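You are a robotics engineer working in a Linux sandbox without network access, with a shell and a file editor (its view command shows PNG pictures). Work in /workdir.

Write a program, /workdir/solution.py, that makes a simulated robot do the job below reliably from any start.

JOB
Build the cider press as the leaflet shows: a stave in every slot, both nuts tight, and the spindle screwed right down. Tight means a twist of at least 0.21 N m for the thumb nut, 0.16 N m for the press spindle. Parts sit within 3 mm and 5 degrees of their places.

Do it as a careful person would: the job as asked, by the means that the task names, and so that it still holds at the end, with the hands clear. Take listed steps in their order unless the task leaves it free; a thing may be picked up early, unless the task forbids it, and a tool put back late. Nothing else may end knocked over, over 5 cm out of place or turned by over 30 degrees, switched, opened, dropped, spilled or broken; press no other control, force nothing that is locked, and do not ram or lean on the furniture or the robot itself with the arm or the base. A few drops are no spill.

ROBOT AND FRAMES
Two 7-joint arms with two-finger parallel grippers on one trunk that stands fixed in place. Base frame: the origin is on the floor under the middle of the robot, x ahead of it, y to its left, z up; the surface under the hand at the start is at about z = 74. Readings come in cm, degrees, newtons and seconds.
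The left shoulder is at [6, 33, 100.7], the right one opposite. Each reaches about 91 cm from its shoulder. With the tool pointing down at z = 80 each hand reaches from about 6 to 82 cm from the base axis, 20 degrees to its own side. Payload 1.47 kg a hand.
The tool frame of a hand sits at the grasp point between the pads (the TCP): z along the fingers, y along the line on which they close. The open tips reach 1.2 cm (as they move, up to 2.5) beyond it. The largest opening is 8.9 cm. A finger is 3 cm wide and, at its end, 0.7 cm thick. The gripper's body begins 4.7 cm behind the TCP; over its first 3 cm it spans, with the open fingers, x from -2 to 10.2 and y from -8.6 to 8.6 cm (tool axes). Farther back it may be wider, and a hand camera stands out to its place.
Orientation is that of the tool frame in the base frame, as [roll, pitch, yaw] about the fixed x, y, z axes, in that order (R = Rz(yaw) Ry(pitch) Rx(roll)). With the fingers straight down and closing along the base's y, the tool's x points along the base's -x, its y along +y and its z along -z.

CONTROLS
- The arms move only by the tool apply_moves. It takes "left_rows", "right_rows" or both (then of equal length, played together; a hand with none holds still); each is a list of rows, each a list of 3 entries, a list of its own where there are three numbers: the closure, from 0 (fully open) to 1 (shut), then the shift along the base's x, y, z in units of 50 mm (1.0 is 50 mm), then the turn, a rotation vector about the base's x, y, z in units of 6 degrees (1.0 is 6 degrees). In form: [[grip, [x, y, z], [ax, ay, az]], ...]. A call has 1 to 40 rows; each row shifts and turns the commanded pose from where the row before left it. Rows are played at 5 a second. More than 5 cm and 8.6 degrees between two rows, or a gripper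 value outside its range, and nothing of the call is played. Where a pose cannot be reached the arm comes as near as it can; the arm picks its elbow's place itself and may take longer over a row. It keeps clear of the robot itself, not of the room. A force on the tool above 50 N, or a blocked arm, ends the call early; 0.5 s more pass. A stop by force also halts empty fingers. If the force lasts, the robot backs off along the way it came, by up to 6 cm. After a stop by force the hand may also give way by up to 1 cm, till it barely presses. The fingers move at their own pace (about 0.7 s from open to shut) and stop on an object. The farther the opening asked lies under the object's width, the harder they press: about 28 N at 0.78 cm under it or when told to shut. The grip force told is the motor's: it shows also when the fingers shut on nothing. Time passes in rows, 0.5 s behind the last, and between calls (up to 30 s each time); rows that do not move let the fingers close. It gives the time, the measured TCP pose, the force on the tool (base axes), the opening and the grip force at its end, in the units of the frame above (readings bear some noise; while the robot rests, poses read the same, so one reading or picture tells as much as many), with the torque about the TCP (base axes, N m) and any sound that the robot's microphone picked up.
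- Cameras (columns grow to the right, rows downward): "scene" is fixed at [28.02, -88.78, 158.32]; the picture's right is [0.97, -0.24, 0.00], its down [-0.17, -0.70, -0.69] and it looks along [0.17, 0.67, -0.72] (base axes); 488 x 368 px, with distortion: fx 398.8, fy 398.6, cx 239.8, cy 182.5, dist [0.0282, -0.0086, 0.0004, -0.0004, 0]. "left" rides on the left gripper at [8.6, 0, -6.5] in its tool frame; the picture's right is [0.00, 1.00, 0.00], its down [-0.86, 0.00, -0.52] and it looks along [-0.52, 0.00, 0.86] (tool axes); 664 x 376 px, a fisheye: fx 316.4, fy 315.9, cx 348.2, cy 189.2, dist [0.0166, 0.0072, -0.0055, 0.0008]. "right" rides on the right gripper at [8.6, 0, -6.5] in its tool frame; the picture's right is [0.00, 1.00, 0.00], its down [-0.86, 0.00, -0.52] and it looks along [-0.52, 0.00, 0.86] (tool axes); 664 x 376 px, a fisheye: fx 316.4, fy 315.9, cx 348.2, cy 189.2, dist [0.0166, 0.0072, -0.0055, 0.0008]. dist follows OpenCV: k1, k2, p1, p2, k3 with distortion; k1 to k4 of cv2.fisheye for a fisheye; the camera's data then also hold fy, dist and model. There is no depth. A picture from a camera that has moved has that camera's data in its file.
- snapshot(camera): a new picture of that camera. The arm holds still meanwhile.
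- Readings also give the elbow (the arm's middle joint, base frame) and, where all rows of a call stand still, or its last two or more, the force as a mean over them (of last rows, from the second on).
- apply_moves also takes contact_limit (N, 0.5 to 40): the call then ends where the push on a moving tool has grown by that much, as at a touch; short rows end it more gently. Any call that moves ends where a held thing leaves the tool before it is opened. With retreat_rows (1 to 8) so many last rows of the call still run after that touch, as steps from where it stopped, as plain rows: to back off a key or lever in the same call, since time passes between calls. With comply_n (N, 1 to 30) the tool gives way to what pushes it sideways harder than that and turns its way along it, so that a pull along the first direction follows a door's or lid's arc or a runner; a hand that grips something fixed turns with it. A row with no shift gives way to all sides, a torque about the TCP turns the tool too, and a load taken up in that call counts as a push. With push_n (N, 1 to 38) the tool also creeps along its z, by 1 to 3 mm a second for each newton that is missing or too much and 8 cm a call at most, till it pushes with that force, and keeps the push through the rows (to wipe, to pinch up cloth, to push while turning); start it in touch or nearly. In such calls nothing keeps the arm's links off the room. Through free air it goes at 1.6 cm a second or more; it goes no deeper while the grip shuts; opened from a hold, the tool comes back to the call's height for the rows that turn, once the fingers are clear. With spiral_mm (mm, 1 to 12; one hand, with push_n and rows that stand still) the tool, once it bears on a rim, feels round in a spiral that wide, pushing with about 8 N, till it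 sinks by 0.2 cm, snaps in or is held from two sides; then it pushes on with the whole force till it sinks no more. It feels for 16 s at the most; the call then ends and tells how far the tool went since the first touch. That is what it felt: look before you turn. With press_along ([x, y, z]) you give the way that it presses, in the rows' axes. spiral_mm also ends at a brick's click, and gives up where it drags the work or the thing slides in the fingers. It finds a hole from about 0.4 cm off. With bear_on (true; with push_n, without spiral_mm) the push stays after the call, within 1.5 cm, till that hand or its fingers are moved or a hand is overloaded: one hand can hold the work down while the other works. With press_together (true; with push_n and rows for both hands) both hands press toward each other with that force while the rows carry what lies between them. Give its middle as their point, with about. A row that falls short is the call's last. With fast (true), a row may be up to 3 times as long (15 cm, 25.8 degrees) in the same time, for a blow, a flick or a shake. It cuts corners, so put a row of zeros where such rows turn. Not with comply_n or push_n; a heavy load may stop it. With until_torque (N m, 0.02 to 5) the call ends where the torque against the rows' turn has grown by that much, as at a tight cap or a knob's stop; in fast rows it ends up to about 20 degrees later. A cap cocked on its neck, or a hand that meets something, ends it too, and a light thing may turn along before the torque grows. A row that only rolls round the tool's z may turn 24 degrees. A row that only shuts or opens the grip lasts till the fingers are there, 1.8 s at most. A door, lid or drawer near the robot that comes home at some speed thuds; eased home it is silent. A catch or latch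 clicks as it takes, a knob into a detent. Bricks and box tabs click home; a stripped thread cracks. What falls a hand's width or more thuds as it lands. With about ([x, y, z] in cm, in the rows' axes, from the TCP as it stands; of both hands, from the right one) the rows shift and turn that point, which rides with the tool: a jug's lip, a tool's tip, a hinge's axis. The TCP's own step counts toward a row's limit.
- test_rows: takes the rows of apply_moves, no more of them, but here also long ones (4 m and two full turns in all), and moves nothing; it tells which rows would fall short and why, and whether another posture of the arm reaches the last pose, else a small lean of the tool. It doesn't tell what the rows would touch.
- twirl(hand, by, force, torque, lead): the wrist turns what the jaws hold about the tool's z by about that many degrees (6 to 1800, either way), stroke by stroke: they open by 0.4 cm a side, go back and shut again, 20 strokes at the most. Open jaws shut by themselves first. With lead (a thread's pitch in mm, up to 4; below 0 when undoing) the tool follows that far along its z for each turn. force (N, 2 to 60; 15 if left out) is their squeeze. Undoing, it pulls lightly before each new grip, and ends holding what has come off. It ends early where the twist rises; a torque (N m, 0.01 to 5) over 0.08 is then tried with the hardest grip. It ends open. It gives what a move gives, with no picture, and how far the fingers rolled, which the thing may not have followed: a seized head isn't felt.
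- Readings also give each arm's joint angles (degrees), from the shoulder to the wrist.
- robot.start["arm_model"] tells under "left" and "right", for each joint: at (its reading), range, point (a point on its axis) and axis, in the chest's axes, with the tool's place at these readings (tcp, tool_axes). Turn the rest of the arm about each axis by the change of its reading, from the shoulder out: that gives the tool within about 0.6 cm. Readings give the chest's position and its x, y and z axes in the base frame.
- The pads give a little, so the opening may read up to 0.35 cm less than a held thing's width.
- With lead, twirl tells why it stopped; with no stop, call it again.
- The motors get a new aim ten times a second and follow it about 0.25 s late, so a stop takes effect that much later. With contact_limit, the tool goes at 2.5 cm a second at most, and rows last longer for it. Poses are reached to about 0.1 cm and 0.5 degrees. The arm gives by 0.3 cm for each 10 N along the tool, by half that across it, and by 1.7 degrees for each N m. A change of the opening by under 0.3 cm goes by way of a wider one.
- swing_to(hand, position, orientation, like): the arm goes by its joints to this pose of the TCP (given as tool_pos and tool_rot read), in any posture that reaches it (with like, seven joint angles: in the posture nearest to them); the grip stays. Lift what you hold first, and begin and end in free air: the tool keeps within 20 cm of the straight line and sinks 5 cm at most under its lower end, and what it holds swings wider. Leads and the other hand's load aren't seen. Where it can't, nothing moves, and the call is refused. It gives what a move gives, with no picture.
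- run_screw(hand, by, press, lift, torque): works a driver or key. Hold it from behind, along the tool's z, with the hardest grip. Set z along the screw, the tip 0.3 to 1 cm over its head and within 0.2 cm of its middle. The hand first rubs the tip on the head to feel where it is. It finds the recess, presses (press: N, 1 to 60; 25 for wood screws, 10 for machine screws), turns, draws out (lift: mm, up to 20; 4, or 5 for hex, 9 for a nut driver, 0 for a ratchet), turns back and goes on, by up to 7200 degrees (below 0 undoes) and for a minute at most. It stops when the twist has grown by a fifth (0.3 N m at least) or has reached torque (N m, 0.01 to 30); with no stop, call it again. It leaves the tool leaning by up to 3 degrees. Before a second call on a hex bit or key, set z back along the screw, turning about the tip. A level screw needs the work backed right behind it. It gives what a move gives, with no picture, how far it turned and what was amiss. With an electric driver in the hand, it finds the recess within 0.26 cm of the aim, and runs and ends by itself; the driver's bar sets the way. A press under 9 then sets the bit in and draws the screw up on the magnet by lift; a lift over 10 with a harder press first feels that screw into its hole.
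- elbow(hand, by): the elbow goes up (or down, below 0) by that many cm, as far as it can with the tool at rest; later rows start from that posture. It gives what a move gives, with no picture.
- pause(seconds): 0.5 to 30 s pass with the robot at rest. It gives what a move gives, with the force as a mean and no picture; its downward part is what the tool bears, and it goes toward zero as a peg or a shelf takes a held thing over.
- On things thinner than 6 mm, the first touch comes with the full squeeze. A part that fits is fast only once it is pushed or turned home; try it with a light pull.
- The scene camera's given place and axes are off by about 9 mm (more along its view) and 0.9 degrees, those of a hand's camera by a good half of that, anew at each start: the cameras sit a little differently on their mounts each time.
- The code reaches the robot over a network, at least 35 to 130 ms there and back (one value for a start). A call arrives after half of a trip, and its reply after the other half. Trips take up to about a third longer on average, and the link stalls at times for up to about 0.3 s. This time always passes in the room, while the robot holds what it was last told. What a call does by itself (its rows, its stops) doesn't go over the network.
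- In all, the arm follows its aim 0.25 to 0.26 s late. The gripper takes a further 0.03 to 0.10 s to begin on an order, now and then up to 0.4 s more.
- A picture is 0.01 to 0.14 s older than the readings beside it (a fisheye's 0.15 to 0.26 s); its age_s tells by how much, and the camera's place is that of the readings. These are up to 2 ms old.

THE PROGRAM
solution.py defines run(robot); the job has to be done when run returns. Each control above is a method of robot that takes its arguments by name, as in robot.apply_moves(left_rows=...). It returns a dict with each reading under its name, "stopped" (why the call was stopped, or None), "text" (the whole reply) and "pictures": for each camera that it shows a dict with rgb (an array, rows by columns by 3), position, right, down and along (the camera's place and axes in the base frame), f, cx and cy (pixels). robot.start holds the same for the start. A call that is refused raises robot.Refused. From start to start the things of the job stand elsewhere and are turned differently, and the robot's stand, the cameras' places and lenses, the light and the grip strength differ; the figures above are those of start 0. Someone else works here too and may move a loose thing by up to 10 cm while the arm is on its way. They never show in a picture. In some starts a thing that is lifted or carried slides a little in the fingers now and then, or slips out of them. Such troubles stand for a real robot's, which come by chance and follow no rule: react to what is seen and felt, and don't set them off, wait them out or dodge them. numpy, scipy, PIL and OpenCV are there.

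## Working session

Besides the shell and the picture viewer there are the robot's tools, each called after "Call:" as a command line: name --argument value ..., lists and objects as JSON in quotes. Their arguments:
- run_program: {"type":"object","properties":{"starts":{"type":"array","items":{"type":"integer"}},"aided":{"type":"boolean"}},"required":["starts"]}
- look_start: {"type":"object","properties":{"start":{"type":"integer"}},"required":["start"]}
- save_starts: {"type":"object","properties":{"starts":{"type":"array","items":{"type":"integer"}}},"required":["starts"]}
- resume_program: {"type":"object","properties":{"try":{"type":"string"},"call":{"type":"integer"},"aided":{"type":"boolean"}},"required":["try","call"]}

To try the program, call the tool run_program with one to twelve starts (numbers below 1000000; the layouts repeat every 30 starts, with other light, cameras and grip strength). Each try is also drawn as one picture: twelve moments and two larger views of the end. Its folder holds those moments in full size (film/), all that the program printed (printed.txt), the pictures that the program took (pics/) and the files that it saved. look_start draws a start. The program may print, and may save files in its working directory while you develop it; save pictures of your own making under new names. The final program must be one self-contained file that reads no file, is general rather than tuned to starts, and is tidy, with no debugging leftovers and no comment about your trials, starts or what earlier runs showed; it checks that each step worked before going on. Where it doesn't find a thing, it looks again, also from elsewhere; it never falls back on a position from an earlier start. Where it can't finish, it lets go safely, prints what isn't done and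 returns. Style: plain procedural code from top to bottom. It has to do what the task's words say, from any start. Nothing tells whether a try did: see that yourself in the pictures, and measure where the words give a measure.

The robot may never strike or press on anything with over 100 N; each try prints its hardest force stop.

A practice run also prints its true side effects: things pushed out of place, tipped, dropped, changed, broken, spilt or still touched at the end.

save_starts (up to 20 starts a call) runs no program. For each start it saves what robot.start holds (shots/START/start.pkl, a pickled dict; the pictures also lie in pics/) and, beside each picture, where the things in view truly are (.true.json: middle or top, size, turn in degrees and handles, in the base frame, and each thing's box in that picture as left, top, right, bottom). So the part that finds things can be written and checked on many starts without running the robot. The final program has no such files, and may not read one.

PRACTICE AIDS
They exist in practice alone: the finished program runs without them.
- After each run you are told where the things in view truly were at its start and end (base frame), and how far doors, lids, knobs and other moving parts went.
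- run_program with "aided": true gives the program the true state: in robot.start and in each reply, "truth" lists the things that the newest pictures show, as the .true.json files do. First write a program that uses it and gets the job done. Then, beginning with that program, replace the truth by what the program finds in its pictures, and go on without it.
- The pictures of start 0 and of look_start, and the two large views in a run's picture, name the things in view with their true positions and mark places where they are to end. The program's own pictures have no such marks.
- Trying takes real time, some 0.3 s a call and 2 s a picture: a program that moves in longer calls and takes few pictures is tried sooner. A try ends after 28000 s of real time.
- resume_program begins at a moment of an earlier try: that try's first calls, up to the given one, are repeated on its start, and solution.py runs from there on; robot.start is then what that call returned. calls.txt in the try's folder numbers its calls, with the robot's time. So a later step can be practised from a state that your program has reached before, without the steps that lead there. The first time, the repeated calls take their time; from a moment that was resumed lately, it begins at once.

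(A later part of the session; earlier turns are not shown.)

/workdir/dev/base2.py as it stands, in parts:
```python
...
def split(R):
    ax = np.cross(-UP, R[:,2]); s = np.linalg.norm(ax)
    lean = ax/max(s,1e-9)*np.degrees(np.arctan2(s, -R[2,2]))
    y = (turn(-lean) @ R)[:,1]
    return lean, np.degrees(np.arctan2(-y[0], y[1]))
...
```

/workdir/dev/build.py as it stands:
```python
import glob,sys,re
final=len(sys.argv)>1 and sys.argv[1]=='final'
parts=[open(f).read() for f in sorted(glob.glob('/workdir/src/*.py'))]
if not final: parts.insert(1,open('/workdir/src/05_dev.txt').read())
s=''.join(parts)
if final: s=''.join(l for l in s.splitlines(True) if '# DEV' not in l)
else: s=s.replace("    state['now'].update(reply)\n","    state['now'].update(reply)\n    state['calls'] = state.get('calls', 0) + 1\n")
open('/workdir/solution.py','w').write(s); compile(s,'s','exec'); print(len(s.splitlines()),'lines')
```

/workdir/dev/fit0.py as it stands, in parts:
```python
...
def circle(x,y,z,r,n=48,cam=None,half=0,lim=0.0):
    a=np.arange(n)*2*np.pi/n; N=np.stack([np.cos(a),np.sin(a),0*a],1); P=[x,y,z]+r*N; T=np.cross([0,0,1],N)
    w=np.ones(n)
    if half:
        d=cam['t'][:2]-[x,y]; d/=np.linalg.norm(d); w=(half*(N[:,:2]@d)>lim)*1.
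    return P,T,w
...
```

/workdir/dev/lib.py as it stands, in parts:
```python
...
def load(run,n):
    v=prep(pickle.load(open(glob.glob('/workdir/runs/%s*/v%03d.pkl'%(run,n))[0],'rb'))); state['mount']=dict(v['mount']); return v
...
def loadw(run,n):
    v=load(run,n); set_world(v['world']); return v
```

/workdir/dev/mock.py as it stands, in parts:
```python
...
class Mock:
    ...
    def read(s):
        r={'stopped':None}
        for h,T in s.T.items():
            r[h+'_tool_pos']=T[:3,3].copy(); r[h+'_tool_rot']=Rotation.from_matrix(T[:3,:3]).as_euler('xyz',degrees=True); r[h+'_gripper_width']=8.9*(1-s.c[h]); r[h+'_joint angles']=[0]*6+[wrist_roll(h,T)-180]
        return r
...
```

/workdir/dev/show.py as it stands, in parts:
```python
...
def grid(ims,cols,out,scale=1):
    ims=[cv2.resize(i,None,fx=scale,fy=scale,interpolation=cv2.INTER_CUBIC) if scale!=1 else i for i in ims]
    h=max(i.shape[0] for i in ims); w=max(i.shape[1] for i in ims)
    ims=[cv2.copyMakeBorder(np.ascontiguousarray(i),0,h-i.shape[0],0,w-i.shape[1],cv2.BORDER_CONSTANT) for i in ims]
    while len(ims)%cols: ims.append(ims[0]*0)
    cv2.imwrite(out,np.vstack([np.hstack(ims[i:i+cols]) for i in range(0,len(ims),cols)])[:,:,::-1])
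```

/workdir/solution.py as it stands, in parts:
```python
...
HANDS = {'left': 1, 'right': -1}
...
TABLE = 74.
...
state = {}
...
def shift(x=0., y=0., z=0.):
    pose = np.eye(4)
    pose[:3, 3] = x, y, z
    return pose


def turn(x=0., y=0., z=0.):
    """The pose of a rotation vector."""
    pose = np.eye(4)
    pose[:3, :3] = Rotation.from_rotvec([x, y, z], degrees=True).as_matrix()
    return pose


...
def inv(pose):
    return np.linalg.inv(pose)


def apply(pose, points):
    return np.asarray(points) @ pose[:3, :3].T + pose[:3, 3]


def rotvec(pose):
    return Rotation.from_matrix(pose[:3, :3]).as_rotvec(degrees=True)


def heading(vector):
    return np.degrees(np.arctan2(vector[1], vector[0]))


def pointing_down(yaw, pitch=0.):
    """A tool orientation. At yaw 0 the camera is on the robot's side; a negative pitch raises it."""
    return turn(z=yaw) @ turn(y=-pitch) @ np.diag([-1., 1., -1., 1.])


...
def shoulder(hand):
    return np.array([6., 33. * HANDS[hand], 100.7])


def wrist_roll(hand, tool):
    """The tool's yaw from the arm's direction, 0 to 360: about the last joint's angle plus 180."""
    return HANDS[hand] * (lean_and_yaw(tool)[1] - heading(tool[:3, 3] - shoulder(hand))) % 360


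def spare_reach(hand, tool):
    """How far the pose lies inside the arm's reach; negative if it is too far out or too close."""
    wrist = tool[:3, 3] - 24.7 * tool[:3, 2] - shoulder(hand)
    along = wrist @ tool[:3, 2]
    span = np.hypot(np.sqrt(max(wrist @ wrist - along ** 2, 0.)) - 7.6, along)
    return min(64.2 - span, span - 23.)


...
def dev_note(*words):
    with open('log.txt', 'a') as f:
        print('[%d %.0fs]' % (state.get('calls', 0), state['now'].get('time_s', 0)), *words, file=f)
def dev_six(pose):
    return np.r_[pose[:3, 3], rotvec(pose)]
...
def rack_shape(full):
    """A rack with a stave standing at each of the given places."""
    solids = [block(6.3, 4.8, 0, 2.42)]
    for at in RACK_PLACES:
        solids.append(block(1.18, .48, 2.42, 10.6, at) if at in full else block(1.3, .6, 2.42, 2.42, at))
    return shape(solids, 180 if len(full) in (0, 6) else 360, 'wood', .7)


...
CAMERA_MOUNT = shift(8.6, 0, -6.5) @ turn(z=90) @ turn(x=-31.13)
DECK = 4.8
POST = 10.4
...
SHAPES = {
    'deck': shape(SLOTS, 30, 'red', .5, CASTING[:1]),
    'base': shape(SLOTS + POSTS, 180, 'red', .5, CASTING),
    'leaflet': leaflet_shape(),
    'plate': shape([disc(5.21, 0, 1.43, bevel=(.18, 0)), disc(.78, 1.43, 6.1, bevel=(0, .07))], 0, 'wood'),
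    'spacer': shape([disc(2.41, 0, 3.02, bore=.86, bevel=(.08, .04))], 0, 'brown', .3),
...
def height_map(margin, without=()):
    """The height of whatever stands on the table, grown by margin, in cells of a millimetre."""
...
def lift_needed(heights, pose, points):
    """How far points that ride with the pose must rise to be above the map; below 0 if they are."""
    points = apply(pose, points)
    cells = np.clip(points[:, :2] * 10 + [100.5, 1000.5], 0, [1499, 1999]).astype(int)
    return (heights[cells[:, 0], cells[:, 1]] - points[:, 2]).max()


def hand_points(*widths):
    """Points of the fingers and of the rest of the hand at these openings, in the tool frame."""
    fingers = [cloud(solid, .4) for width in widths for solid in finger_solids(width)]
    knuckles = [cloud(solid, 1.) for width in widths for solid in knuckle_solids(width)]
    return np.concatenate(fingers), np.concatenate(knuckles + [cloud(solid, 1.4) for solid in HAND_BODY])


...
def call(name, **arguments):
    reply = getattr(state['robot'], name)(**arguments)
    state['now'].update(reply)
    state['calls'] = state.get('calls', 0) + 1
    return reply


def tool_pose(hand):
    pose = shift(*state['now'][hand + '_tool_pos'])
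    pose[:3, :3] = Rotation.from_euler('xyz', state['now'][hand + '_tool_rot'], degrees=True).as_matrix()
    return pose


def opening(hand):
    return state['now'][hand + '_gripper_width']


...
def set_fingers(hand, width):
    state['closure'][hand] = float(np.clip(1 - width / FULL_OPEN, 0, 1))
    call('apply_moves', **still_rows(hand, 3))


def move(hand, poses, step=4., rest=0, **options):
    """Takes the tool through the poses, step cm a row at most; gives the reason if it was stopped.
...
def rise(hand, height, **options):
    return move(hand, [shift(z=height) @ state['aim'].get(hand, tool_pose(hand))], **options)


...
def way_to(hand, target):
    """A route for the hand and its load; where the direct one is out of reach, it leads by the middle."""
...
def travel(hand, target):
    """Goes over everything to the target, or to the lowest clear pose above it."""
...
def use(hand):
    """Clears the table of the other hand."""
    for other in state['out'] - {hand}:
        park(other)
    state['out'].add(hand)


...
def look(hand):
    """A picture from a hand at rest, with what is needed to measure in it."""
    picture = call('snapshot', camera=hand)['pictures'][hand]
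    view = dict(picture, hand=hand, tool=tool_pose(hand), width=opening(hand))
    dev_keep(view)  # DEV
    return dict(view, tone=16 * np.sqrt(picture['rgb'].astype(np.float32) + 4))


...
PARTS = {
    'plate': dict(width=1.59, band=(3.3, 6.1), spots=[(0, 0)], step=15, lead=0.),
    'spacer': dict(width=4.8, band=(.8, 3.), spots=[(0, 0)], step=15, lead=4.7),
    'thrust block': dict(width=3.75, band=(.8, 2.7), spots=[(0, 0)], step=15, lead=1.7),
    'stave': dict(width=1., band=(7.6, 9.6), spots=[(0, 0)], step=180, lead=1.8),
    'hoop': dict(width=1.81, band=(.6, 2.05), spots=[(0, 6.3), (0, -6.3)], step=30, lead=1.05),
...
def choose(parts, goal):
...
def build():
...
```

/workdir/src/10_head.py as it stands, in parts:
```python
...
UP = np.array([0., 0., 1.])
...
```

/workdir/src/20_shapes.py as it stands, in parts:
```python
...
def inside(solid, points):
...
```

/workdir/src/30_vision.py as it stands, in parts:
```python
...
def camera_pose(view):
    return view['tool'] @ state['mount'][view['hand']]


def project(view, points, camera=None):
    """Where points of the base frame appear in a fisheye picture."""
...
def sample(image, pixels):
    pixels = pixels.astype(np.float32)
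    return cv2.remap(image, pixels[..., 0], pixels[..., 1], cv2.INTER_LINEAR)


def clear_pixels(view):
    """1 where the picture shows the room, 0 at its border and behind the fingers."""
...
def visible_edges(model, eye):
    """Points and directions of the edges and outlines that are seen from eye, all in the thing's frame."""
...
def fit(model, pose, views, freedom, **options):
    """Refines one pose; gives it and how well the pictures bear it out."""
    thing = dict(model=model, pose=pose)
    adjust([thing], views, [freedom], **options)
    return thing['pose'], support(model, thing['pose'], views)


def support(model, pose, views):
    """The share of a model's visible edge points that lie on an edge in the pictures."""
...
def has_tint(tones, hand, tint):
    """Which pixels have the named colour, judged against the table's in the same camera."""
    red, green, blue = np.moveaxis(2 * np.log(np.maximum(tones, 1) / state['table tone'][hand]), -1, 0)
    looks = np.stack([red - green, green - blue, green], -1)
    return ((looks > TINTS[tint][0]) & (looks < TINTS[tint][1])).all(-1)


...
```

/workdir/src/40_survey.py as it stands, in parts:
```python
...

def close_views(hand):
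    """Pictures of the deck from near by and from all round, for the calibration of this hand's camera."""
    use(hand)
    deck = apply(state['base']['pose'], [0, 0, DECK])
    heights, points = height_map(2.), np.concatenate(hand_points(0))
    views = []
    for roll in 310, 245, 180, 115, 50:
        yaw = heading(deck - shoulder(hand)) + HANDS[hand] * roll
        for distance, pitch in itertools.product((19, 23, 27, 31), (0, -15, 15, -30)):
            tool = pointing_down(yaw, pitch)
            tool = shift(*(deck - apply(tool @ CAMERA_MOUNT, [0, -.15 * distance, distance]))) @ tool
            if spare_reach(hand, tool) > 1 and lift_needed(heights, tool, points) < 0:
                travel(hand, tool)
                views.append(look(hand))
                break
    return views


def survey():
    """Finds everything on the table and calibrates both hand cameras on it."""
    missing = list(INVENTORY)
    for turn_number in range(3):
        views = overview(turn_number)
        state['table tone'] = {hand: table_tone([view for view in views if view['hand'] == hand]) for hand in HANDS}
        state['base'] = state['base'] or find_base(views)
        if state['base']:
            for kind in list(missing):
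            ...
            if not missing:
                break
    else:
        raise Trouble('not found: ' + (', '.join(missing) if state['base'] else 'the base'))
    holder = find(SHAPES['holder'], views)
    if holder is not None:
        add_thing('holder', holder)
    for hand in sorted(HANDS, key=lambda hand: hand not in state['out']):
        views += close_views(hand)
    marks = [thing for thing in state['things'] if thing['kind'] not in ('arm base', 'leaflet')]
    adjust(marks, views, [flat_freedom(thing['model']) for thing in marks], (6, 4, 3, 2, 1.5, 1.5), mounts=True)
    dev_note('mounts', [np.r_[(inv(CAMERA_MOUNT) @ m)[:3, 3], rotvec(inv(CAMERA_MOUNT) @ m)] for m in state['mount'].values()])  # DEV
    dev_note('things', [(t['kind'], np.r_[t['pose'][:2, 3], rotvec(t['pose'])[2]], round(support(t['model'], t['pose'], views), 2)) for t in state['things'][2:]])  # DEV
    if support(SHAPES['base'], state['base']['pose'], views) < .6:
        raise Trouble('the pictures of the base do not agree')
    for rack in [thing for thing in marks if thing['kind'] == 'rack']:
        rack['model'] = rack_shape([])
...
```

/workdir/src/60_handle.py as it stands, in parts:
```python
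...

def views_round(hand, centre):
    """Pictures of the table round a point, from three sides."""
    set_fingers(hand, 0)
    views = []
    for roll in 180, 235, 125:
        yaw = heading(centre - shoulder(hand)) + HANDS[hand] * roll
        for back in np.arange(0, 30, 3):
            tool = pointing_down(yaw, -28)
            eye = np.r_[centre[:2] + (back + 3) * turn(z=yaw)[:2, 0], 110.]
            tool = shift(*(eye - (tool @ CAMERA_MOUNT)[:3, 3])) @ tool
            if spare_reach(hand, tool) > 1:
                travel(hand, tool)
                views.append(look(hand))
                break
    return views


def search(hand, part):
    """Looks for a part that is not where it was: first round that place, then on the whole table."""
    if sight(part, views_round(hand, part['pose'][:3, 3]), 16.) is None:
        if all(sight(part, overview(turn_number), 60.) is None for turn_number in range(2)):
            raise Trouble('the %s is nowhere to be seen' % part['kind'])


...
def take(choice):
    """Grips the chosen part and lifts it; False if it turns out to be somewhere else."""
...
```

```bash
cd /workdir && cat runs/021_start1/printed.txt | head -30; sed -n 60,100p runs/021_start1/calls.txt | cut -c1-200; cat dev/show.py
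```

```text
60 126.4 s snapshot
61 128.9 s apply_moves
62 130.2 s apply_moves
63 130.3 s snapshot
64 141.8 s apply_moves
65 147.2 s apply_moves
66 148.6 s apply_moves
67 150.2 s apply_moves
68 153.8 s apply_moves
69 155.2 s apply_moves
70 155.3 s snapshot
71 158.4 s apply_moves
72 160.4 s apply_moves
73 160.5 s snapshot
74 162.4 s apply_moves
75 164.0 s apply_moves
76 169.2 s apply_moves
77 170.6 s apply_moves
78 170.7 s snapshot
79 171.6 s apply_moves
80 172.9 s apply_moves
81 173.9 s apply_moves
82 174.9 s apply_moves
83 175.7 s apply_moves
84 177.5 s apply_moves
85 178.9 s apply_moves
86 181.0 s apply_moves
87 181.1 s snapshot
88 183.8 s apply_moves
89 184.7 s apply_moves
90 188.6 s apply_moves
91 190.0 s apply_moves
92 190.1 s snapshot
93 193.4 s apply_moves
94 195.4 s apply_moves
95 195.5 s snapshot
96 197.3 s apply_moves
97 198.8 s apply_moves
98 199.7 s apply_moves
99 203.3 s apply_moves
100 204.7 s apply_moves
import pickle,sys,cv2,numpy as np
def img(f):
    r=pickle.load(open(f,'rb')); return list(r['pictures'].values())[0]
def grid(ims,cols,out,scale=1):
    ims=[cv2.resize(i,None,fx=scale,fy=scale,interpolation=cv2.INTER_CUBIC) if scale!=1 else i for i in ims]
    h=max(i.shape[0] for i in ims); w=max(i.shape[1] for i in ims)
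    ims=[cv2.copyMakeBorder(np.ascontiguousarray(i),0,h-i.shape[0],0,w-i.shape[1],cv2.BORDER_CONSTANT) for i in ims]
    while len(ims)%cols: ims.append(ims[0]*0)
    cv2.imwrite(out,np.vstack([np.hstack(ims[i:i+cols]) for i in range(0,len(ims),cols)])[:,:,::-1])
```

```bash
cd /workdir && cp -r src dev/src_021 && python3 - <<'E'
import re
s=open('src/40_survey.py').read()
a=s.index('def close_views(hand):'); b=s.index('def survey():')
s=s[:a]+'''def views_round(hand, centre, nearest):
    """Pictures of a point from all round, from nearest cm away or as little more as there is room."""
    use(hand)
    set_fingers(hand, 0)
    heights, points = height_map(2.), np.concatenate(hand_points(0))
    rolls = 50, 115, 180, 245, 310
    views = []
    for roll in rolls[::-1] if wrist_roll(hand, tool_pose(hand)) > 180 else rolls:
        yaw = heading(centre - shoulder(hand)) + HANDS[hand] * roll
        for distance, pitch in itertools.product(nearest + np.arange(0, 13, 4), (0, -15, 15, -30)):
            tool = pointing_down(yaw, pitch)
            tool = shift(*(centre - apply(tool @ CAMERA_MOUNT, [0, -.15 * distance, distance]))) @ tool
            if spare_reach(hand, tool) > 1 and lift_needed(heights, tool, points) < 0:
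                travel(hand, tool)
                views.append(look(hand))
                break
    return views


'''+s[b:]
s=s.replace("views += close_views(hand)","views += views_round(hand, apply(state['base']['pose'], [0, 0, DECK]), 19)")
open('src/40_survey.py','w').write(s)
s=open('src/60_handle.py').read()
a=s.index('def views_round(hand, centre):'); b=s.index('def search(hand, part):')
s=s[:a]+s[b:]
s=s.replace("views_round(hand, part['pose'][:3, 3])","views_round(hand, part['pose'][:3, 3], 28)")
open('src/60_handle.py','w').write(s)
E
cat > dev/harness.py <<'E'
# appended to the dev build: python3 dev/with.py dev/xxx.py
def dev_resume(robot, path):
    w = pickle.load(open(path, 'rb')); w = w.get('world', w)
    T = [dict(t) for t in w['things']]
    for t in T:
        t['model'] = SHAPES[t['kind']] if t['kind'] != 'rack' else rack_shape([])
        if 'rack' in t and isinstance(t['rack'], int): t['rack'] = T[t['rack']]
    state.clear()
    state.update(robot=robot, now=dict(robot.start), aim={}, things=T, base=[t for t in T if t['kind'] == 'base'][0], mount=dict(w['mount']),
                 held={h: T[i] for h, i in w['held'].items()}, closure=dict(w['closure']), out=set(w['out']))
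    state['table tone'] = w['tone']
    call('pause', seconds=.5)
def dev_goals():
    b = state['base']['pose']
    G = {'plate': shift(z=DECK), 'spacer': shift(z=6.2), 'thrust block': shift(z=9.2), 'hoop': shift(z=11.55), 'beam': turn(z=90) @ shift(z=15), 'nut': shift(0, POST, 18), 'spindle': shift(z=14.2)}
    G = {k: b @ p for k, p in G.items()}
    G['stave'] = [b @ turn(z=30 * k) @ shift(6, 0, 3) @ turn(z=90) for k in range(12)]
    return G
def dev_drop(hand, poses, fraction, step):
    """moves along the route and opens the fingers on the way"""
    if poses[0][2, 3] > tool_pose(hand)[2, 3] + .3: move(hand, poses[:1], step=2.)
    rows, last = [], state['aim'].pop(hand, tool_pose(hand))
    for pose in poses[1:-1]:
        way, angle = (pose - last)[:3, 3], rotvec(pose @ inv(last))
        count = int(max(np.linalg.norm(way) / step, np.linalg.norm(angle) / 8.2)) + 1
        rows += [[state['closure'][hand], list(way / count / 5), list(angle / count / 6)]] * count
        last = pose
    n = int(np.clip(len(rows) * fraction, 1, 35)); c = float(np.clip(1 - (opening(hand) + 1.5) / 8.9, 0, 1))
    rows = rows[:n] + [[c, r[1], r[2]] for r in rows[n:n + 3]] + [[c, [0, 0, 0], [0, 0, 0]]] * 2
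    state['closure'][hand] = c
    call('apply_moves', **{hand + '_rows': rows})
    dev_note('DEV DROP at', dev_six(tool_pose(hand)), n, len(rows))
E
cat > dev/with.py <<'E'
import sys,subprocess
subprocess.run(['python3','/workdir/dev/build.py'])
s=open('/workdir/solution.py').read()+'\n\n'+open('/workdir/dev/harness.py').read()+'\n\n'+open(sys.argv[1]).read()
for a in sys.argv[2:]: s+='\n'+a+'\n'
open('/workdir/solution.py','w').write(s); compile(s,'s','exec')
E
cat > dev/drop1.py <<'E'
def run(robot):
    dev_resume(robot, WORLD)
    G = dev_goals(); rng = np.random.default_rng(SEED); log = []
    for kind in ORDER:
        goal = G[kind] if kind != 'stave' else G[kind][rng.integers(12)]
        try:
            choice = choose([t for t in state['things'] if t['kind'] == kind and 'home' not in t], goal)
            hand, part = choice['hand'], choice['part']
            if not take(choice): continue
            poses = way_to(hand, shift(z=PARTS[kind]['lead'] + 1.5) @ choice['goal'] @ inv(part['grip']))
            dev_drop(hand, poses, rng.uniform(.1, .8), 2.)
            part['pose'] = tool_pose(hand) @ part['grip']; state['held'].pop(hand); part['home'] = 1
            rise(hand, 3.)
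            first = len(_views) + 1
            centre = np.r_[part['pose'][:2, 3], TABLE + 3]
            views = views_round(hand, centre, 27)
            T = [t for t in state['now']['truth'] if kind.split()[0] in t['name']]
            log.append(dict(kind=kind, index=[i for i, o in enumerate(state['things']) if o is part][0], views=list(range(first, len(_views) + 1)), centre=centre))
            pickle.dump(log, open('drops.pkl', 'wb'))
            dev_note(kind, centre, [(t['centre'], t.get('tilt'), t['size']) for t in T if kind != 'stave' or t.get('tilt')])
            state['things'] = [t for t in state['things'] if t is not part]
        except Trouble as e:
            dev_note('TROUBLE', e)
            if state['held']:
                state['held'].clear(); set_fingers(hand, 6); rise(hand, 8.)
E
python3 dev/with.py dev/drop1.py "WORLD='/workdir/runs/021_start1/world.pkl'; SEED=1; ORDER=['spindle','nut','stave','spacer','thrust block','stave','beam','plate','hoop']"
```

```text
1112 lines
```

Call:
resume_program --try "021_start1" --call 63 --aided true

```text
start 1: the program ran to its end; ended at 606 s after 277 calls; force stops 0; side effects: cp plate on the floor; picture: runs/022_start1/film.png
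truly, at the start (base frame, cm): oak stave middle [48.2, 32.2, 79.8], turned -122.0 degrees; oak stave middle [46.1, 28.8, 79.8], turned -122.0 degrees; oak stave middle [44.0, 25.4, 79.8], turned -122.0 degrees; oak stave middle [53.1, 29.2, 79.8], turned -122.0 degrees; oak stave middle [51.0, 25.8, 79.8], turned -122.0 degrees; oak stave middle [48.9, 22.3, 79.8], turned -122.0 degrees; oak stave middle [49.1, -12.6, 79.8], turned -99.0 degrees; oak stave middle [48.5, -16.6, 79.8], turned -99.0 degrees; oak stave middle [47.9, -20.5, 79.8], turned -99.0 degrees; oak stave middle [54.9, -13.5, 79.8], turned -99.0 degrees; oak stave middle [54.2, -17.5, 79.8], turned -99.0 degrees; oak stave middle [53.6, -21.4, 79.8], turned -99.0 degrees; pressing plate middle [47.4, -34.1, 77.0], turned 167.0 degrees; spacer block middle [70.0, -21.6, 75.5], turned -94.0 degrees; iron thrust block middle [58.8, -35.1, 75.6], turned -170.0 degrees; basket hoop middle [68.4, 28.3, 75.0], turned 147.0 degrees
truly, at the end (base frame, cm): oak stave middle [48.2, 32.2, 79.8], turned -122.0 degrees; oak stave middle [46.1, 28.8, 79.8], turned -122.0 degrees; oak stave middle [44.0, 25.4, 79.8], turned -122.0 degrees; oak stave middle [53.1, 29.2, 79.8], turned -122.0 degrees; oak stave middle [51.0, 25.7, 79.8], turned -122.0 degrees; oak stave middle [48.9, 22.3, 79.8], turned -122.0 degrees; oak stave middle [62.5, 0.4, 79.3], turned -81.0 degrees; oak stave middle [64.9, -5.9, 76.0], turned -104.0 degrees; oak stave middle [47.9, -20.5, 79.8], turned -99.0 degrees; oak stave middle [55.2, -13.6, 79.8], turned -99.0 degrees; oak stave middle [54.9, -17.5, 79.8], turned -99.0 degrees; oak stave middle [53.6, -21.4, 79.8], turned -99.0 degrees; spacer block middle [70.9, -8.9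, 76.2], turned -154.0 degrees; iron thrust block middle [58.2, -18.1, 75.6], turned -173.0 degrees; basket hoop middle [67.0, 25.3, 76.3], turned 144.0 degrees; cross beam middle [58.0, 31.8, 75.4], turned -85.0 degrees
```

```bash
cd /workdir && grep -v "picture\|candidate\|sight\|grip" runs/022_start1/log.txt | cut -c1-260; cat > dev/sheet.py <<'E'
exec(open('/workdir/dev/lib.py').read())
run=sys.argv[1]; D=pickle.load(open(glob.glob('runs/%s*/drops.pkl'%run)[0],'rb'))
ims=[load(run,d['views'][len(d['views'])//2])['rgb'] for d in D]
grid(ims,3,'view/a.png',.8)
E
python3 dev/sheet.py 022
```

```text
[15 161s] DEV DROP at [  61.7   -10.07   96.28 -171.12  -45.26  -12.56] 15 20
[33 190s] spindle [61.76 -9.97 77.  ] []
[47 220s] DEV DROP at [  56.     20.35   96.42 -179.35   15.22    0.16] 22 27
[64 248s] nut [55.91 20.36 77.  ] []
[75 271s] DEV DROP at [  62.01    1.59   92.06 -125.16  129.16    0.22] 21 26
[93 296s] stave [62.01  1.62 77.  ] [([64.9, -5.9, 76.0], 109, [2.4, 1.0, 9.6])]
[107 325s] DEV DROP at [ 64.5   -8.22  85.47 177.33  23.18 -11.02] 9 14
[125 349s] spacer [64.22 -8.29 77.  ] [([70.9, -8.9, 76.2], 90, [4.8, 4.8, 3.0])]
[136 370s] DEV DROP at [  58.77  -15.03   89.01 -170.3   -57.31    0.  ] 14 19
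[154 394s] thrust block [ 58.72 -15.05  77.  ] [([58.2, -18.1, 75.6], 0, [3.8, 3.8, 3.2])]
[167 427s] DEV DROP at [  59.9     2.99   90.24 -147.78  102.52    0.04] 14 19
[185 450s] stave [59.93  2.97 77.  ] [([62.5, 0.4, 79.3], 90, [2.4, 1.0, 9.6]), ([64.9, -5.9, 76.0], 108, [2.4, 1.0, 9.6])]
[196 472s] DEV DROP at [  59.04   24.61   89.2  -167.85   64.6    -0.26] 13 18
[214 496s] beam [58.99 24.67 77.  ] []
[227 525s] DEV DROP at [ 53.42 -12.55  98.04 178.01  25.33   0.04] 20 25
[245 554s] plate [ 53.49 -12.55  77.  ] [([97.6, -51.4, 2.6], 135, [10.5, 10.5, 6.0])]
[259 581s] DEV DROP at [  67.08   29.72   86.29 -179.36    9.56   -0.35] 3 8
[277 606s] hoop [66.39 23.48 77.  ] [([67.0, 25.3, 76.3], 10, [14.6, 14.6, 2.1])]
```

View /workdir/view/a.png

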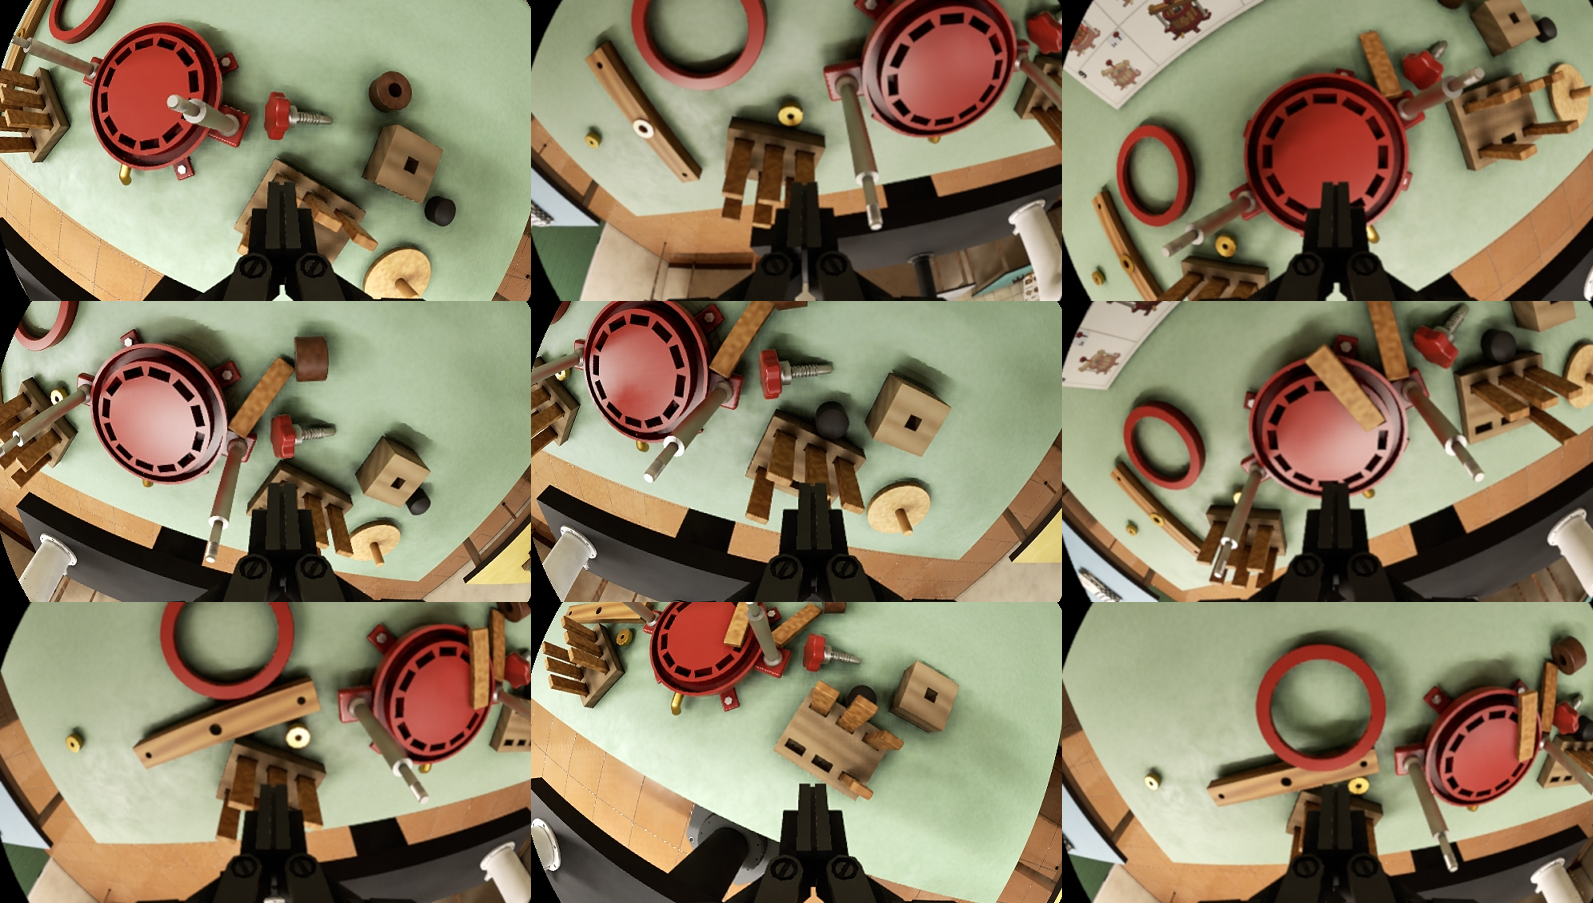

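```bash
cd /workdir
cat > src/35_hunt.py <<'E'


# ---------------------------------------------------------------- seeing a part that lies anyhow

def fresh_clues(view, tint, known):
    """A picture's edges (angles doubled) and its pixels of the tint, less what the known things account for."""
    lines, cover = np.ones_like(clear_pixels(view)), np.ones_like(clear_pixels(view))
    for thing in known:
        points, directions = visible_edges(thing['model'], (inv(thing['pose']) @ camera_pose(view))[:3, 3])
        ends = points[:, None] + directions[:, None] * thing['model']['spacing'] * [[-.7], [.7]]
        cv2.polylines(lines, np.round(project(view, apply(thing['pose'], ends))).astype(np.int32), False, 0, 3)
        for points in thing['model']['clouds'] if thing['model']['tint'] == tint else []:
            outline = cv2.convexHull(np.round(project(view, apply(thing['pose'], points))).astype(np.int32))
            cv2.fillConvexPoly(cover, outline, .6)
    tone = cv2.GaussianBlur(view['tone'], (0, 0), .7)
    doubled = ((cv2.Sobel(tone, -1, 1, 0) + 1j * cv2.Sobel(tone, -1, 0, 1)) ** 2).sum(2) / 64
    edges = lines * doubled / (np.abs(doubled) + 10 ** 2)
    colour = cover * has_tint(tone, view['hand'], tint)
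    return (np.dstack([edges.real, edges.imag, colour]) * view['clear'][..., None]).astype(np.float32)


def likeness(edges, body, turns, places, views, clues):
    """Scores many poses at once by the clues at these edge rows and these points inside the part."""
    points = np.r_[edges[:, 0], edges[:, 0] + .05 * edges[:, 1], body]
    points = (points @ turns.transpose(0, 2, 1) + places[:, None]).astype(np.float32)
    sharp = count = colour = 0
    for view, clue in zip(views, clues):
        eye = ((camera_pose(view)[:3, 3] - places)[:, None] @ turns)[:, 0]
        facing = np.maximum(*[eye @ face.T - (edges[:, 0] * face).sum(1) for face in (edges[:, 2], edges[:, 3])]) > 2
        pixels = project(view, points)
        found = sample(clue, pixels)
        along = (pixels[:, len(edges):2 * len(edges)] - pixels[:, :len(edges)]) @ [1, 1j]
        across = -along ** 2 / (np.abs(along) ** 2 + 1e-9)
        sharp += (facing * (found[:, :len(edges), 0] * across.real + found[:, :len(edges), 1] * across.imag)).sum(1)
        count += facing.sum(1)
        colour += found[:, -len(body):, 2].mean(1) / len(views)
    return (.03 + sharp / np.maximum(count, 1)) * colour ** 2


def hunt(part, views, centre, half):
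    """Searches all orientations for a part within half of centre; gives its pose and how well it is borne out."""
    model, random = part['model'], np.random.default_rng(0)
    known = [thing for thing in state['things'] if thing is not part and thing['kind'] not in ('arm base', 'leaflet')]
    clues = [fresh_clues(view, model['tint'], known) for view in views]
    spots = random.uniform([*(centre[:2] - half), TABLE], [*(centre[:2] + half), TABLE + 15], (500, 1000, 3))
    votes = sum(sample(clue[..., 2], project(view, spots)) for view, clue in zip(views, clues)).ravel()
    spots, votes = spots.reshape(-1, 3)[np.argsort(-votes)[:30000]], -np.sort(-votes)[:30000]
    weights = ~occupied(spots, known) * (votes / len(views)) ** 6 + 1e-12
    body = random.uniform([-1, -1, 0], [1, 1, 1], (4000, 3)) * [model['radius'], model['radius'], model['height']]
    body = body[occupied(body, [dict(model=model, pose=np.eye(4))])][:16]
    edges = random.permutation(model['edges'])[:48]
    count = 30000
    angles = random.uniform(-180, 180, (count, 3))
    angles[::2, :2] = 90 * np.round(angles[::2, :2] / 90)
    turns = Rotation.from_euler('zyz', angles, degrees=True).as_matrix()
    middle = UP * model['height'] / 2
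    middles = random.choice(spots, count, p=weights / weights.sum()) + (turns @ (middle - random.choice(body, count))[..., None])[..., 0]
    poses = []
    for keep, blur in (600, 5), (300, 4), (150, 3), (100, 2.5), (60, 2), (40, 1.5), (30, 1.5), (20, 1), (12, 1), (6, 1):
        blurred = [cv2.GaussianBlur(clue, (0, 0), blur) for clue in clues]
        places = middles - turns @ middle
        places[:, 2] += np.maximum(TABLE - (turns[:, 2] @ edges[:, 0].T).min(1) - places[:, 2], 0)
        scores = np.concatenate([likeness(edges, body, turns[k:k + 2000], places[k:k + 2000], views, blurred) for k in range(0, len(turns), 2000)])
        if len(turns) < count:
            family = scores.reshape(len(scores) // 24, 24)
            best = np.arange(len(family)) * 24 + family.argmax(1)
        else:
            best = np.arange(count)
        best = best[np.argsort(-scores[best])[:keep]]
        winners = [(scores[k], turns[k], places[k]) for k in best]
        noise = random.normal(size=(len(best), 24, 6)) * np.linspace(0, 1, 24)[:, None] * blur / 9
        turns, middles = np.repeat(turns[best], 24, 0), np.repeat(places[best] + turns[best] @ middle, 24, 0)
        noise = noise.reshape(-1, 6)
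        turns = turns @ Rotation.from_rotvec(noise[:, 3:] / np.maximum(np.std(np.roll(edges[:, 0], 1, 1), 0) + np.std(np.roll(edges[:, 0], 2, 1), 0), 1)).as_matrix()
        middles = middles + noise[:, :3]
    results = []
    for score, rotation, place in winners:
        pose = shift(*place)
        pose[:3, :3] = rotation
        results.append((score, *fit(model, pose, views, [.5, .5, .5, 5, 5, 5], reaches=(3, 2.5, 1.5, 1.5))))
    return results


def occupied(points, things):
    """Which of the points lie inside one of the things."""
    return np.any([inside(solid, apply(inv(thing['pose']), points))
                   for thing in things for solid in thing['model']['solids']], 0)
E
cat > dev/hunt_test.py <<'E'
exec(open('/workdir/dev/lib.py').read())
def overlay(v,model,pose,size=130,sc=2):
    c=project(v,apply(pose,[0,0,model['height']/2])); h=size//2
    m=np.clip(c,[h,h],[664-h,376-h]).astype(int)-h
    P,_=visible_edges(model,(inv(pose)@camera_pose(v))[:3,3]); uv=project(v,apply(pose,P))
    im=cv2.resize(v['rgb'][m[1]:m[1]+size,m[0]:m[0]+size],None,fx=sc,fy=sc,interpolation=cv2.INTER_CUBIC)
    for p in (uv-m+.5)*sc-.5: cv2.circle(im,tuple(np.round(p).astype(int)),0,(0,255,255),-1)
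    return im
ims=[]
for run in sys.argv[1:]:
    D=pickle.load(open(glob.glob('runs/%s*/drops.pkl'%run)[0],'rb')); extra=[]
    for d in D:
        loadw(run,d['views'][0]); V=[load(run,n) for n in d['views']]
        part=state['things'][d['index']]; state['things']+=extra; t0=time.time()
        R=hunt(part,V,d['centre'],20.)
        s,pose,b=max(R,key=lambda r:r[2])
        print(d['kind'],len(V),'%.1fs'%(time.time()-t0),np.array([[r[0],r[2]] for r in R]).T.round(2).tolist(),apply(pose,[0,0,part['model']['height']/2]),'tilt',round(np.degrees(np.arccos(pose[2,2])),1))
        if b>.4: extra.append(dict(kind=d['kind'],model=part['model'],pose=pose))
        ims+=[overlay(v,part['model'],pose) for v in (V*3)[:5:2]]
grid(ims,6,'view/a.png')
E
python3 dev/hunt_test.py 022
```

```text
spindle 5 11.4s [[0.3, 0.28, 0.28, 0.25, 0.25, 0.25], [0.6, 0.6, 0.6, 0.6, 0.6, 0.6]] [60.54 -6.94 77.51] tilt 108.7
nut 5 9.8s [[0.54, 0.54, 0.54, 0.54, 0.54, 0.54], [0.83, 0.83, 0.82, 0.83, 0.84, 0.83]] [54.84 22.49 74.74] tilt 1.3
stave 5 10.2s [[0.4, 0.4, 0.39, 0.39, 0.39, 0.37], [0.69, 0.69, 0.69, 0.68, 0.69, 0.69]] [64.85 -5.85 75.95] tilt 108.5
spacer 5 10.9s [[0.47, 0.46, 0.46, 0.45, 0.45, 0.45], [0.83, 0.83, 0.83, 0.82, 0.83, 0.83]] [70.93 -8.9  76.17] tilt 88.9
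thrust block 5 13.5s [[0.41, 0.4, 0.4, 0.4, 0.4, 0.4], [0.77, 0.79, 0.76, 0.77, 0.77, 0.76]] [ 58.25 -18.12  75.25] tilt 1.3
stave 5 14.3s [[0.58, 0.58, 0.57, 0.57, 0.56, 0.56], [0.83, 0.83, 0.83, 0.83, 0.83, 0.83]] [62.47  0.37 79.27] tilt 90.1
beam 5 17.2s [[0.38, 0.38, 0.38, 0.38, 0.37, 0.37], [0.75, 0.75, 0.92, 0.75, 0.65, 0.75]] [58.16 31.78 75.27] tilt 179.3
plate 5 17.0s [[0.06, 0.06, 0.05, 0.05, 0.05, 0.05], [0.13, 0.13, 0.16, 0.14, 0.14, 0.18]] [37.02 -3.59 79.31] tilt 87.6
hoop 5 17.8s [[0.68, 0.68, 0.67, 0.67, 0.66, 0.66], [0.88, 0.88, 0.88, 0.89, 0.89, 0.88]] [66.95 25.27 76.15] tilt 169.6
```

View /workdir/view/a.png

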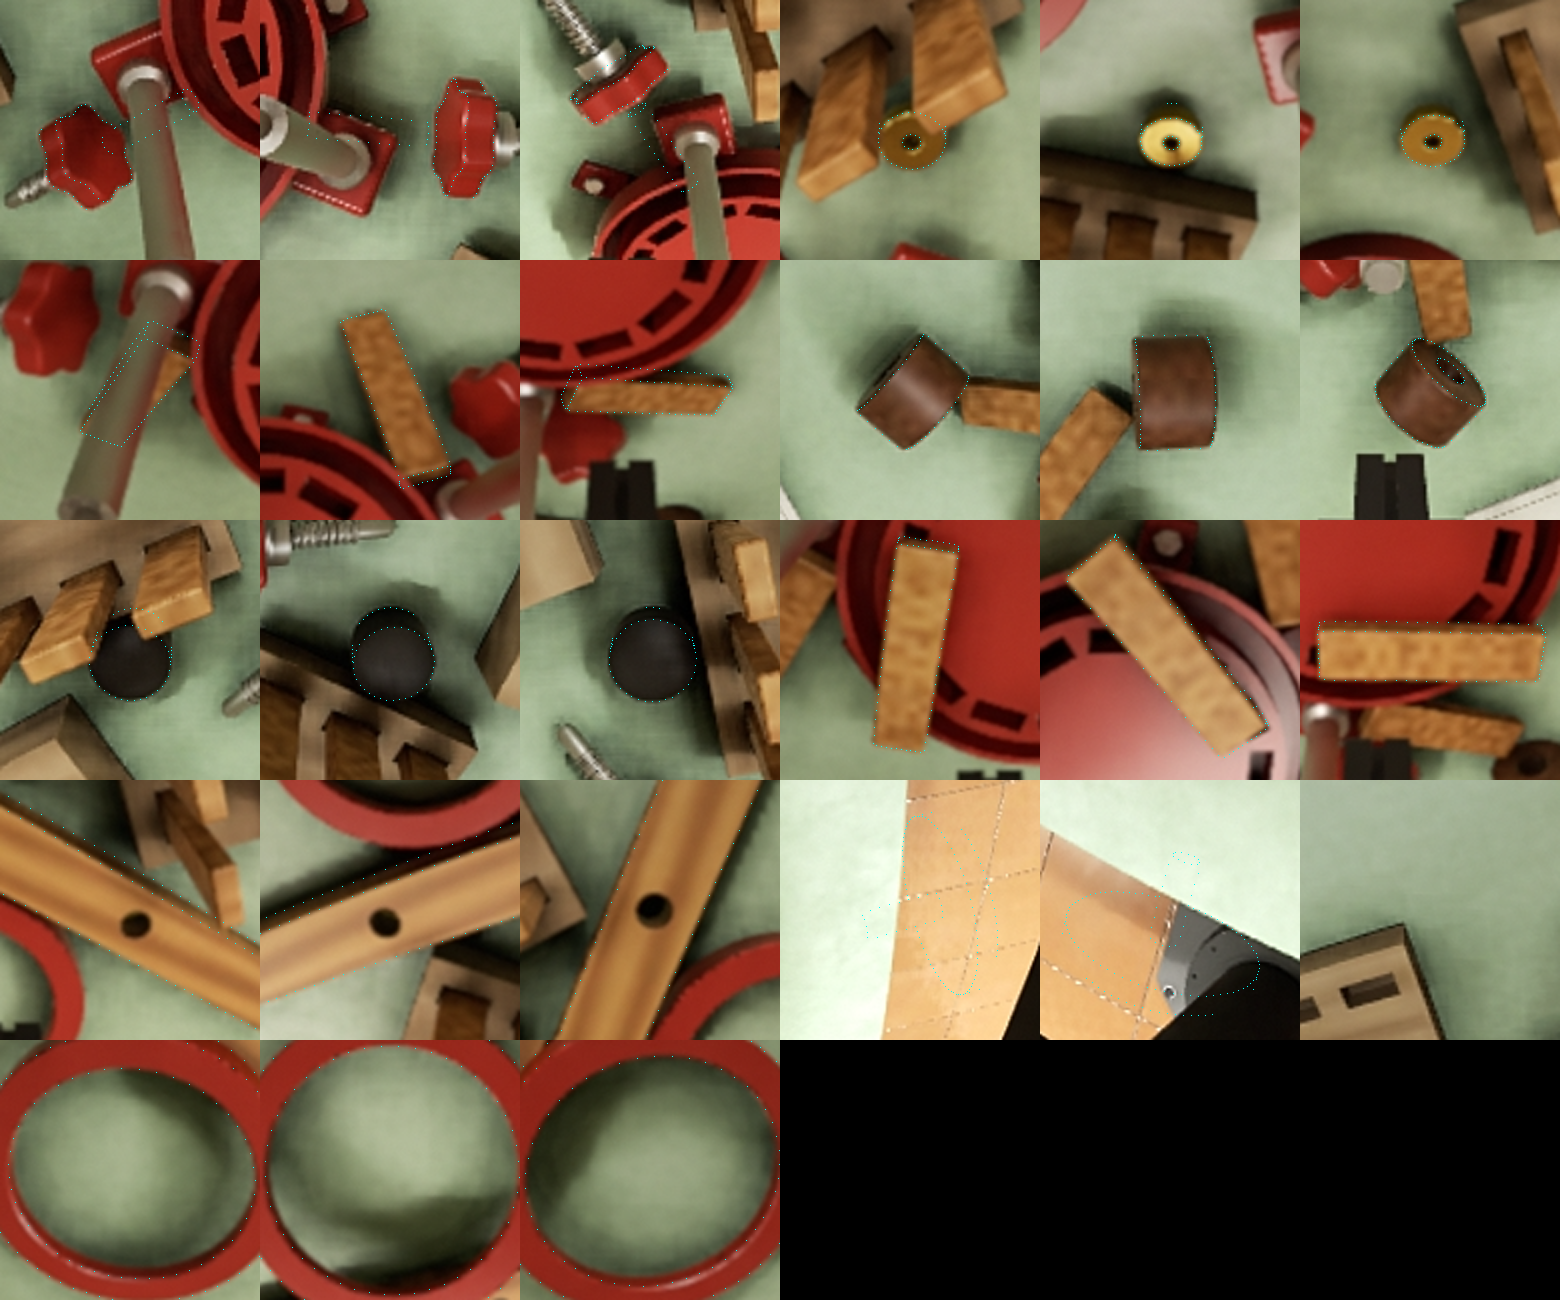

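```bash
cd /workdir && cat > dev/slide_test.py <<'E'
exec(open('/workdir/dev/lib.py').read())
import re
def slid(model,pose,views,offsets):
    scores=[support(model,shift(z=z)@pose,views) for z in offsets]
    p=shift(z=offsets[np.argmax(scores)])@pose
    p,b=fit(model,p,views,[.03,.03,.2,0,0,0],axes=shift(*p[:3,3]),reaches=(2.5,1.5,1.5))
    return (p-pose)[2,3],b,max(scores)
for run in ['021_start0','021_start1','021_start2']:
    L=open('runs/%s/log.txt'%run).read().splitlines()
    for i,l in enumerate(L):
        if 'in hand' in l:
            n=int(L[i-1].split()[-1]); v=loadw(run,n); part=state['held'][v['hand']]; pose=v['tool']@part['grip']
            t=re.search(r'off \[(.*?)\]',L[i+1]); tz=t.group(1).split()[2] if t else '?'
            sl=[x for x in L[i:i+14] if 'slide' in x]
            z,b,s=slid(part['model'],pose,[v],np.arange(.1,-1.3,-.07))
            print(run[-1],n,part['kind'],'fit %.2f (%.2f %.2f)'%(z,b,s),'truth',tz,'contact',sl[0].split()[3] if sl else '')
E
python3 dev/slide_test.py
```

```text
0 21 plate fit 0.03 (0.89 0.87) truth -0.05 contact 0.0
0 25 spacer fit -0.01 (0.92 0.89) truth -0.03 contact 0.03
0 29 thrust block fit 0.01 (0.77 0.78) truth 0. contact -0.03
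0 33 stave fit -0.07 (0.67 0.67) truth 0.01 contact 1.54
0 34 stave fit -0.07 (0.58 0.60) truth -0.02 contact 0.01
0 38 stave fit 0.13 (0.83 0.76) truth -0.03 contact -0.02
0 42 stave fit -0.05 (0.81 0.79) truth -0.25 contact 0.2
0 46 stave fit 0.09 (0.79 0.79) truth -0.02 contact 0.02
0 50 stave fit 0.10 (0.81 0.71) truth -0.03 contact 0.02
0 54 stave fit -0.21 (0.28 0.28) truth 0.01 contact 1.56
0 55 stave fit -0.15 (0.24 0.24) truth -0.06 contact 0.02
0 59 stave fit 0.02 (0.98 0.85) truth -0.04 contact -0.01
0 63 stave fit -0.11 (0.74 0.74) truth -0.06 contact 0.01
0 67 stave fit -0.06 (0.82 0.60) truth -0.23 contact 0.22
0 71 stave fit -0.28 (0.81 0.80) truth -0.37 contact 0.36
0 81 stave fit 0.21 (0.64 0.62) truth -0.03 contact 0.0
0 85 stave fit -0.40 (0.49 0.53) truth 1.03 contact 0.8
0 89 hoop fit -0.00 (0.77 0.68) truth 0.04 contact 0.19
0 93 beam fit -0.01 (0.98 0.97) truth ? contact 0.01
0 97 nut fit -0.02 (0.76 0.73) truth ? contact -0.07
0 114 nut fit 0.03 (0.74 0.67) truth ? contact 0.43
0 126 spindle fit -1.09 (0.35 0.36) truth ? contact -0.08
1 21 plate fit -0.01 (0.91 0.89) truth -0.01 contact 0.02
1 25 spacer fit 0.01 (0.78 0.87) truth -0.01 contact 0.01
1 29 thrust block fit 0.02 (0.92 0.89) truth 0.04 contact -0.06
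1 33 stave fit -0.08 (0.76 0.64) truth 0. contact -0.0
1 37 stave fit 0.05 (0.63 0.64) truth -0. contact 0.0
1 41 stave fit -0.01 (0.68 0.51) truth 0.02 contact 0.01
1 45 stave fit 0.15 (0.66 0.60) truth -0.01 contact 0.01
1 49 stave fit 0.13 (0.81 0.81) truth -0.03 contact 0.0
1 53 stave fit 0.06 (0.93 0.90) truth -0.02 contact 1.51
1 54 stave fit -0.25 (0.83 0.77) truth 0.01 contact 1.56
1 55 stave fit 0.09 (0.90 0.63) truth 0.04 contact -0.03
1 59 stave fit 0.06 (0.80 0.76) truth 0. contact 1.5
1 60 stave fit 0.07 (0.85 0.88) truth 0.01 contact 1.81
1 61 stave fit 0.07 (0.90 0.95) truth 0.04 contact -0.02
1 65 stave fit -0.06 (0.81 0.79) truth 0.04 contact 0.03
1 69 stave fit -0.06 (0.81 0.84) truth -0.02 contact -0.01
1 73 stave fit -0.05 (0.76 0.76) truth -0.03 contact 0.01
1 77 stave fit -0.71 (0.57 0.57) truth 0.08 contact -0.01
1 81 stave fit 0.11 (0.86 0.86) truth -0.02 contact -0.01
1 85 hoop fit 0.17 (0.66 0.45) truth 0.07 contact -0.07
1 89 beam fit -0.01 (0.97 0.94) truth ? contact 0.02
1 93 nut fit -0.02 (0.74 0.74) truth ? contact -0.03
1 105 nut fit -0.00 (0.68 0.70) truth ? contact 0.59
1 117 spindle fit 0.04 (0.62 0.63) truth ? contact 0.07
2 21 plate fit 0.00 (0.82 0.87) truth 0.01 contact -0.0
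2 25 spacer fit 0.01 (0.81 0.90) truth -0.01 contact -0.02
2 29 thrust block fit -0.02 (0.63 0.66) truth 0.01 contact -0.04
2 33 stave fit -0.07 (0.74 0.47) truth 0.04 contact -0.01
2 37 stave fit -0.02 (0.79 0.79) truth 0.06 contact -0.03
2 41 stave fit 0.11 (0.72 0.72) truth -0.03 contact 0.01
2 45 stave fit -0.02 (0.72 0.79) truth 0.03 contact -0.02
2 49 stave fit -0.56 (0.78 0.76) truth -0.64 contact 0.66
2 53 stave fit 0.16 (0.95 0.85) truth 0.02 contact -0.02
2 57 stave fit 0.10 (0.14 0.14) truth -0.01 contact -0.02
2 61 stave fit 0.01 (0.70 0.63) truth 0.07 contact 0.25
2 65 stave fit -0.06 (0.75 0.76) truth 0.04 contact -0.01
2 69 stave fit 0.01 (0.77 0.77) truth 0.01 contact -0.03
2 73 stave fit -0.07 (0.73 0.70) truth -0.03 contact -0.01
2 77 stave fit 0.11 (0.81 0.79) truth -0.03 contact -0.0
2 81 hoop fit -0.01 (0.87 0.71) truth 0.07 contact -0.07
2 91 beam fit 0.00 (0.84 0.85) truth ? contact 1.39
2 95 nut fit 0.02 (0.65 0.66) truth ? contact -0.19
2 107 nut fit 0.05 (0.83 0.77) truth ? contact -0.02
2 119 spindle fit 0.07 (0.48 0.45) truth ? contact 0.87
```

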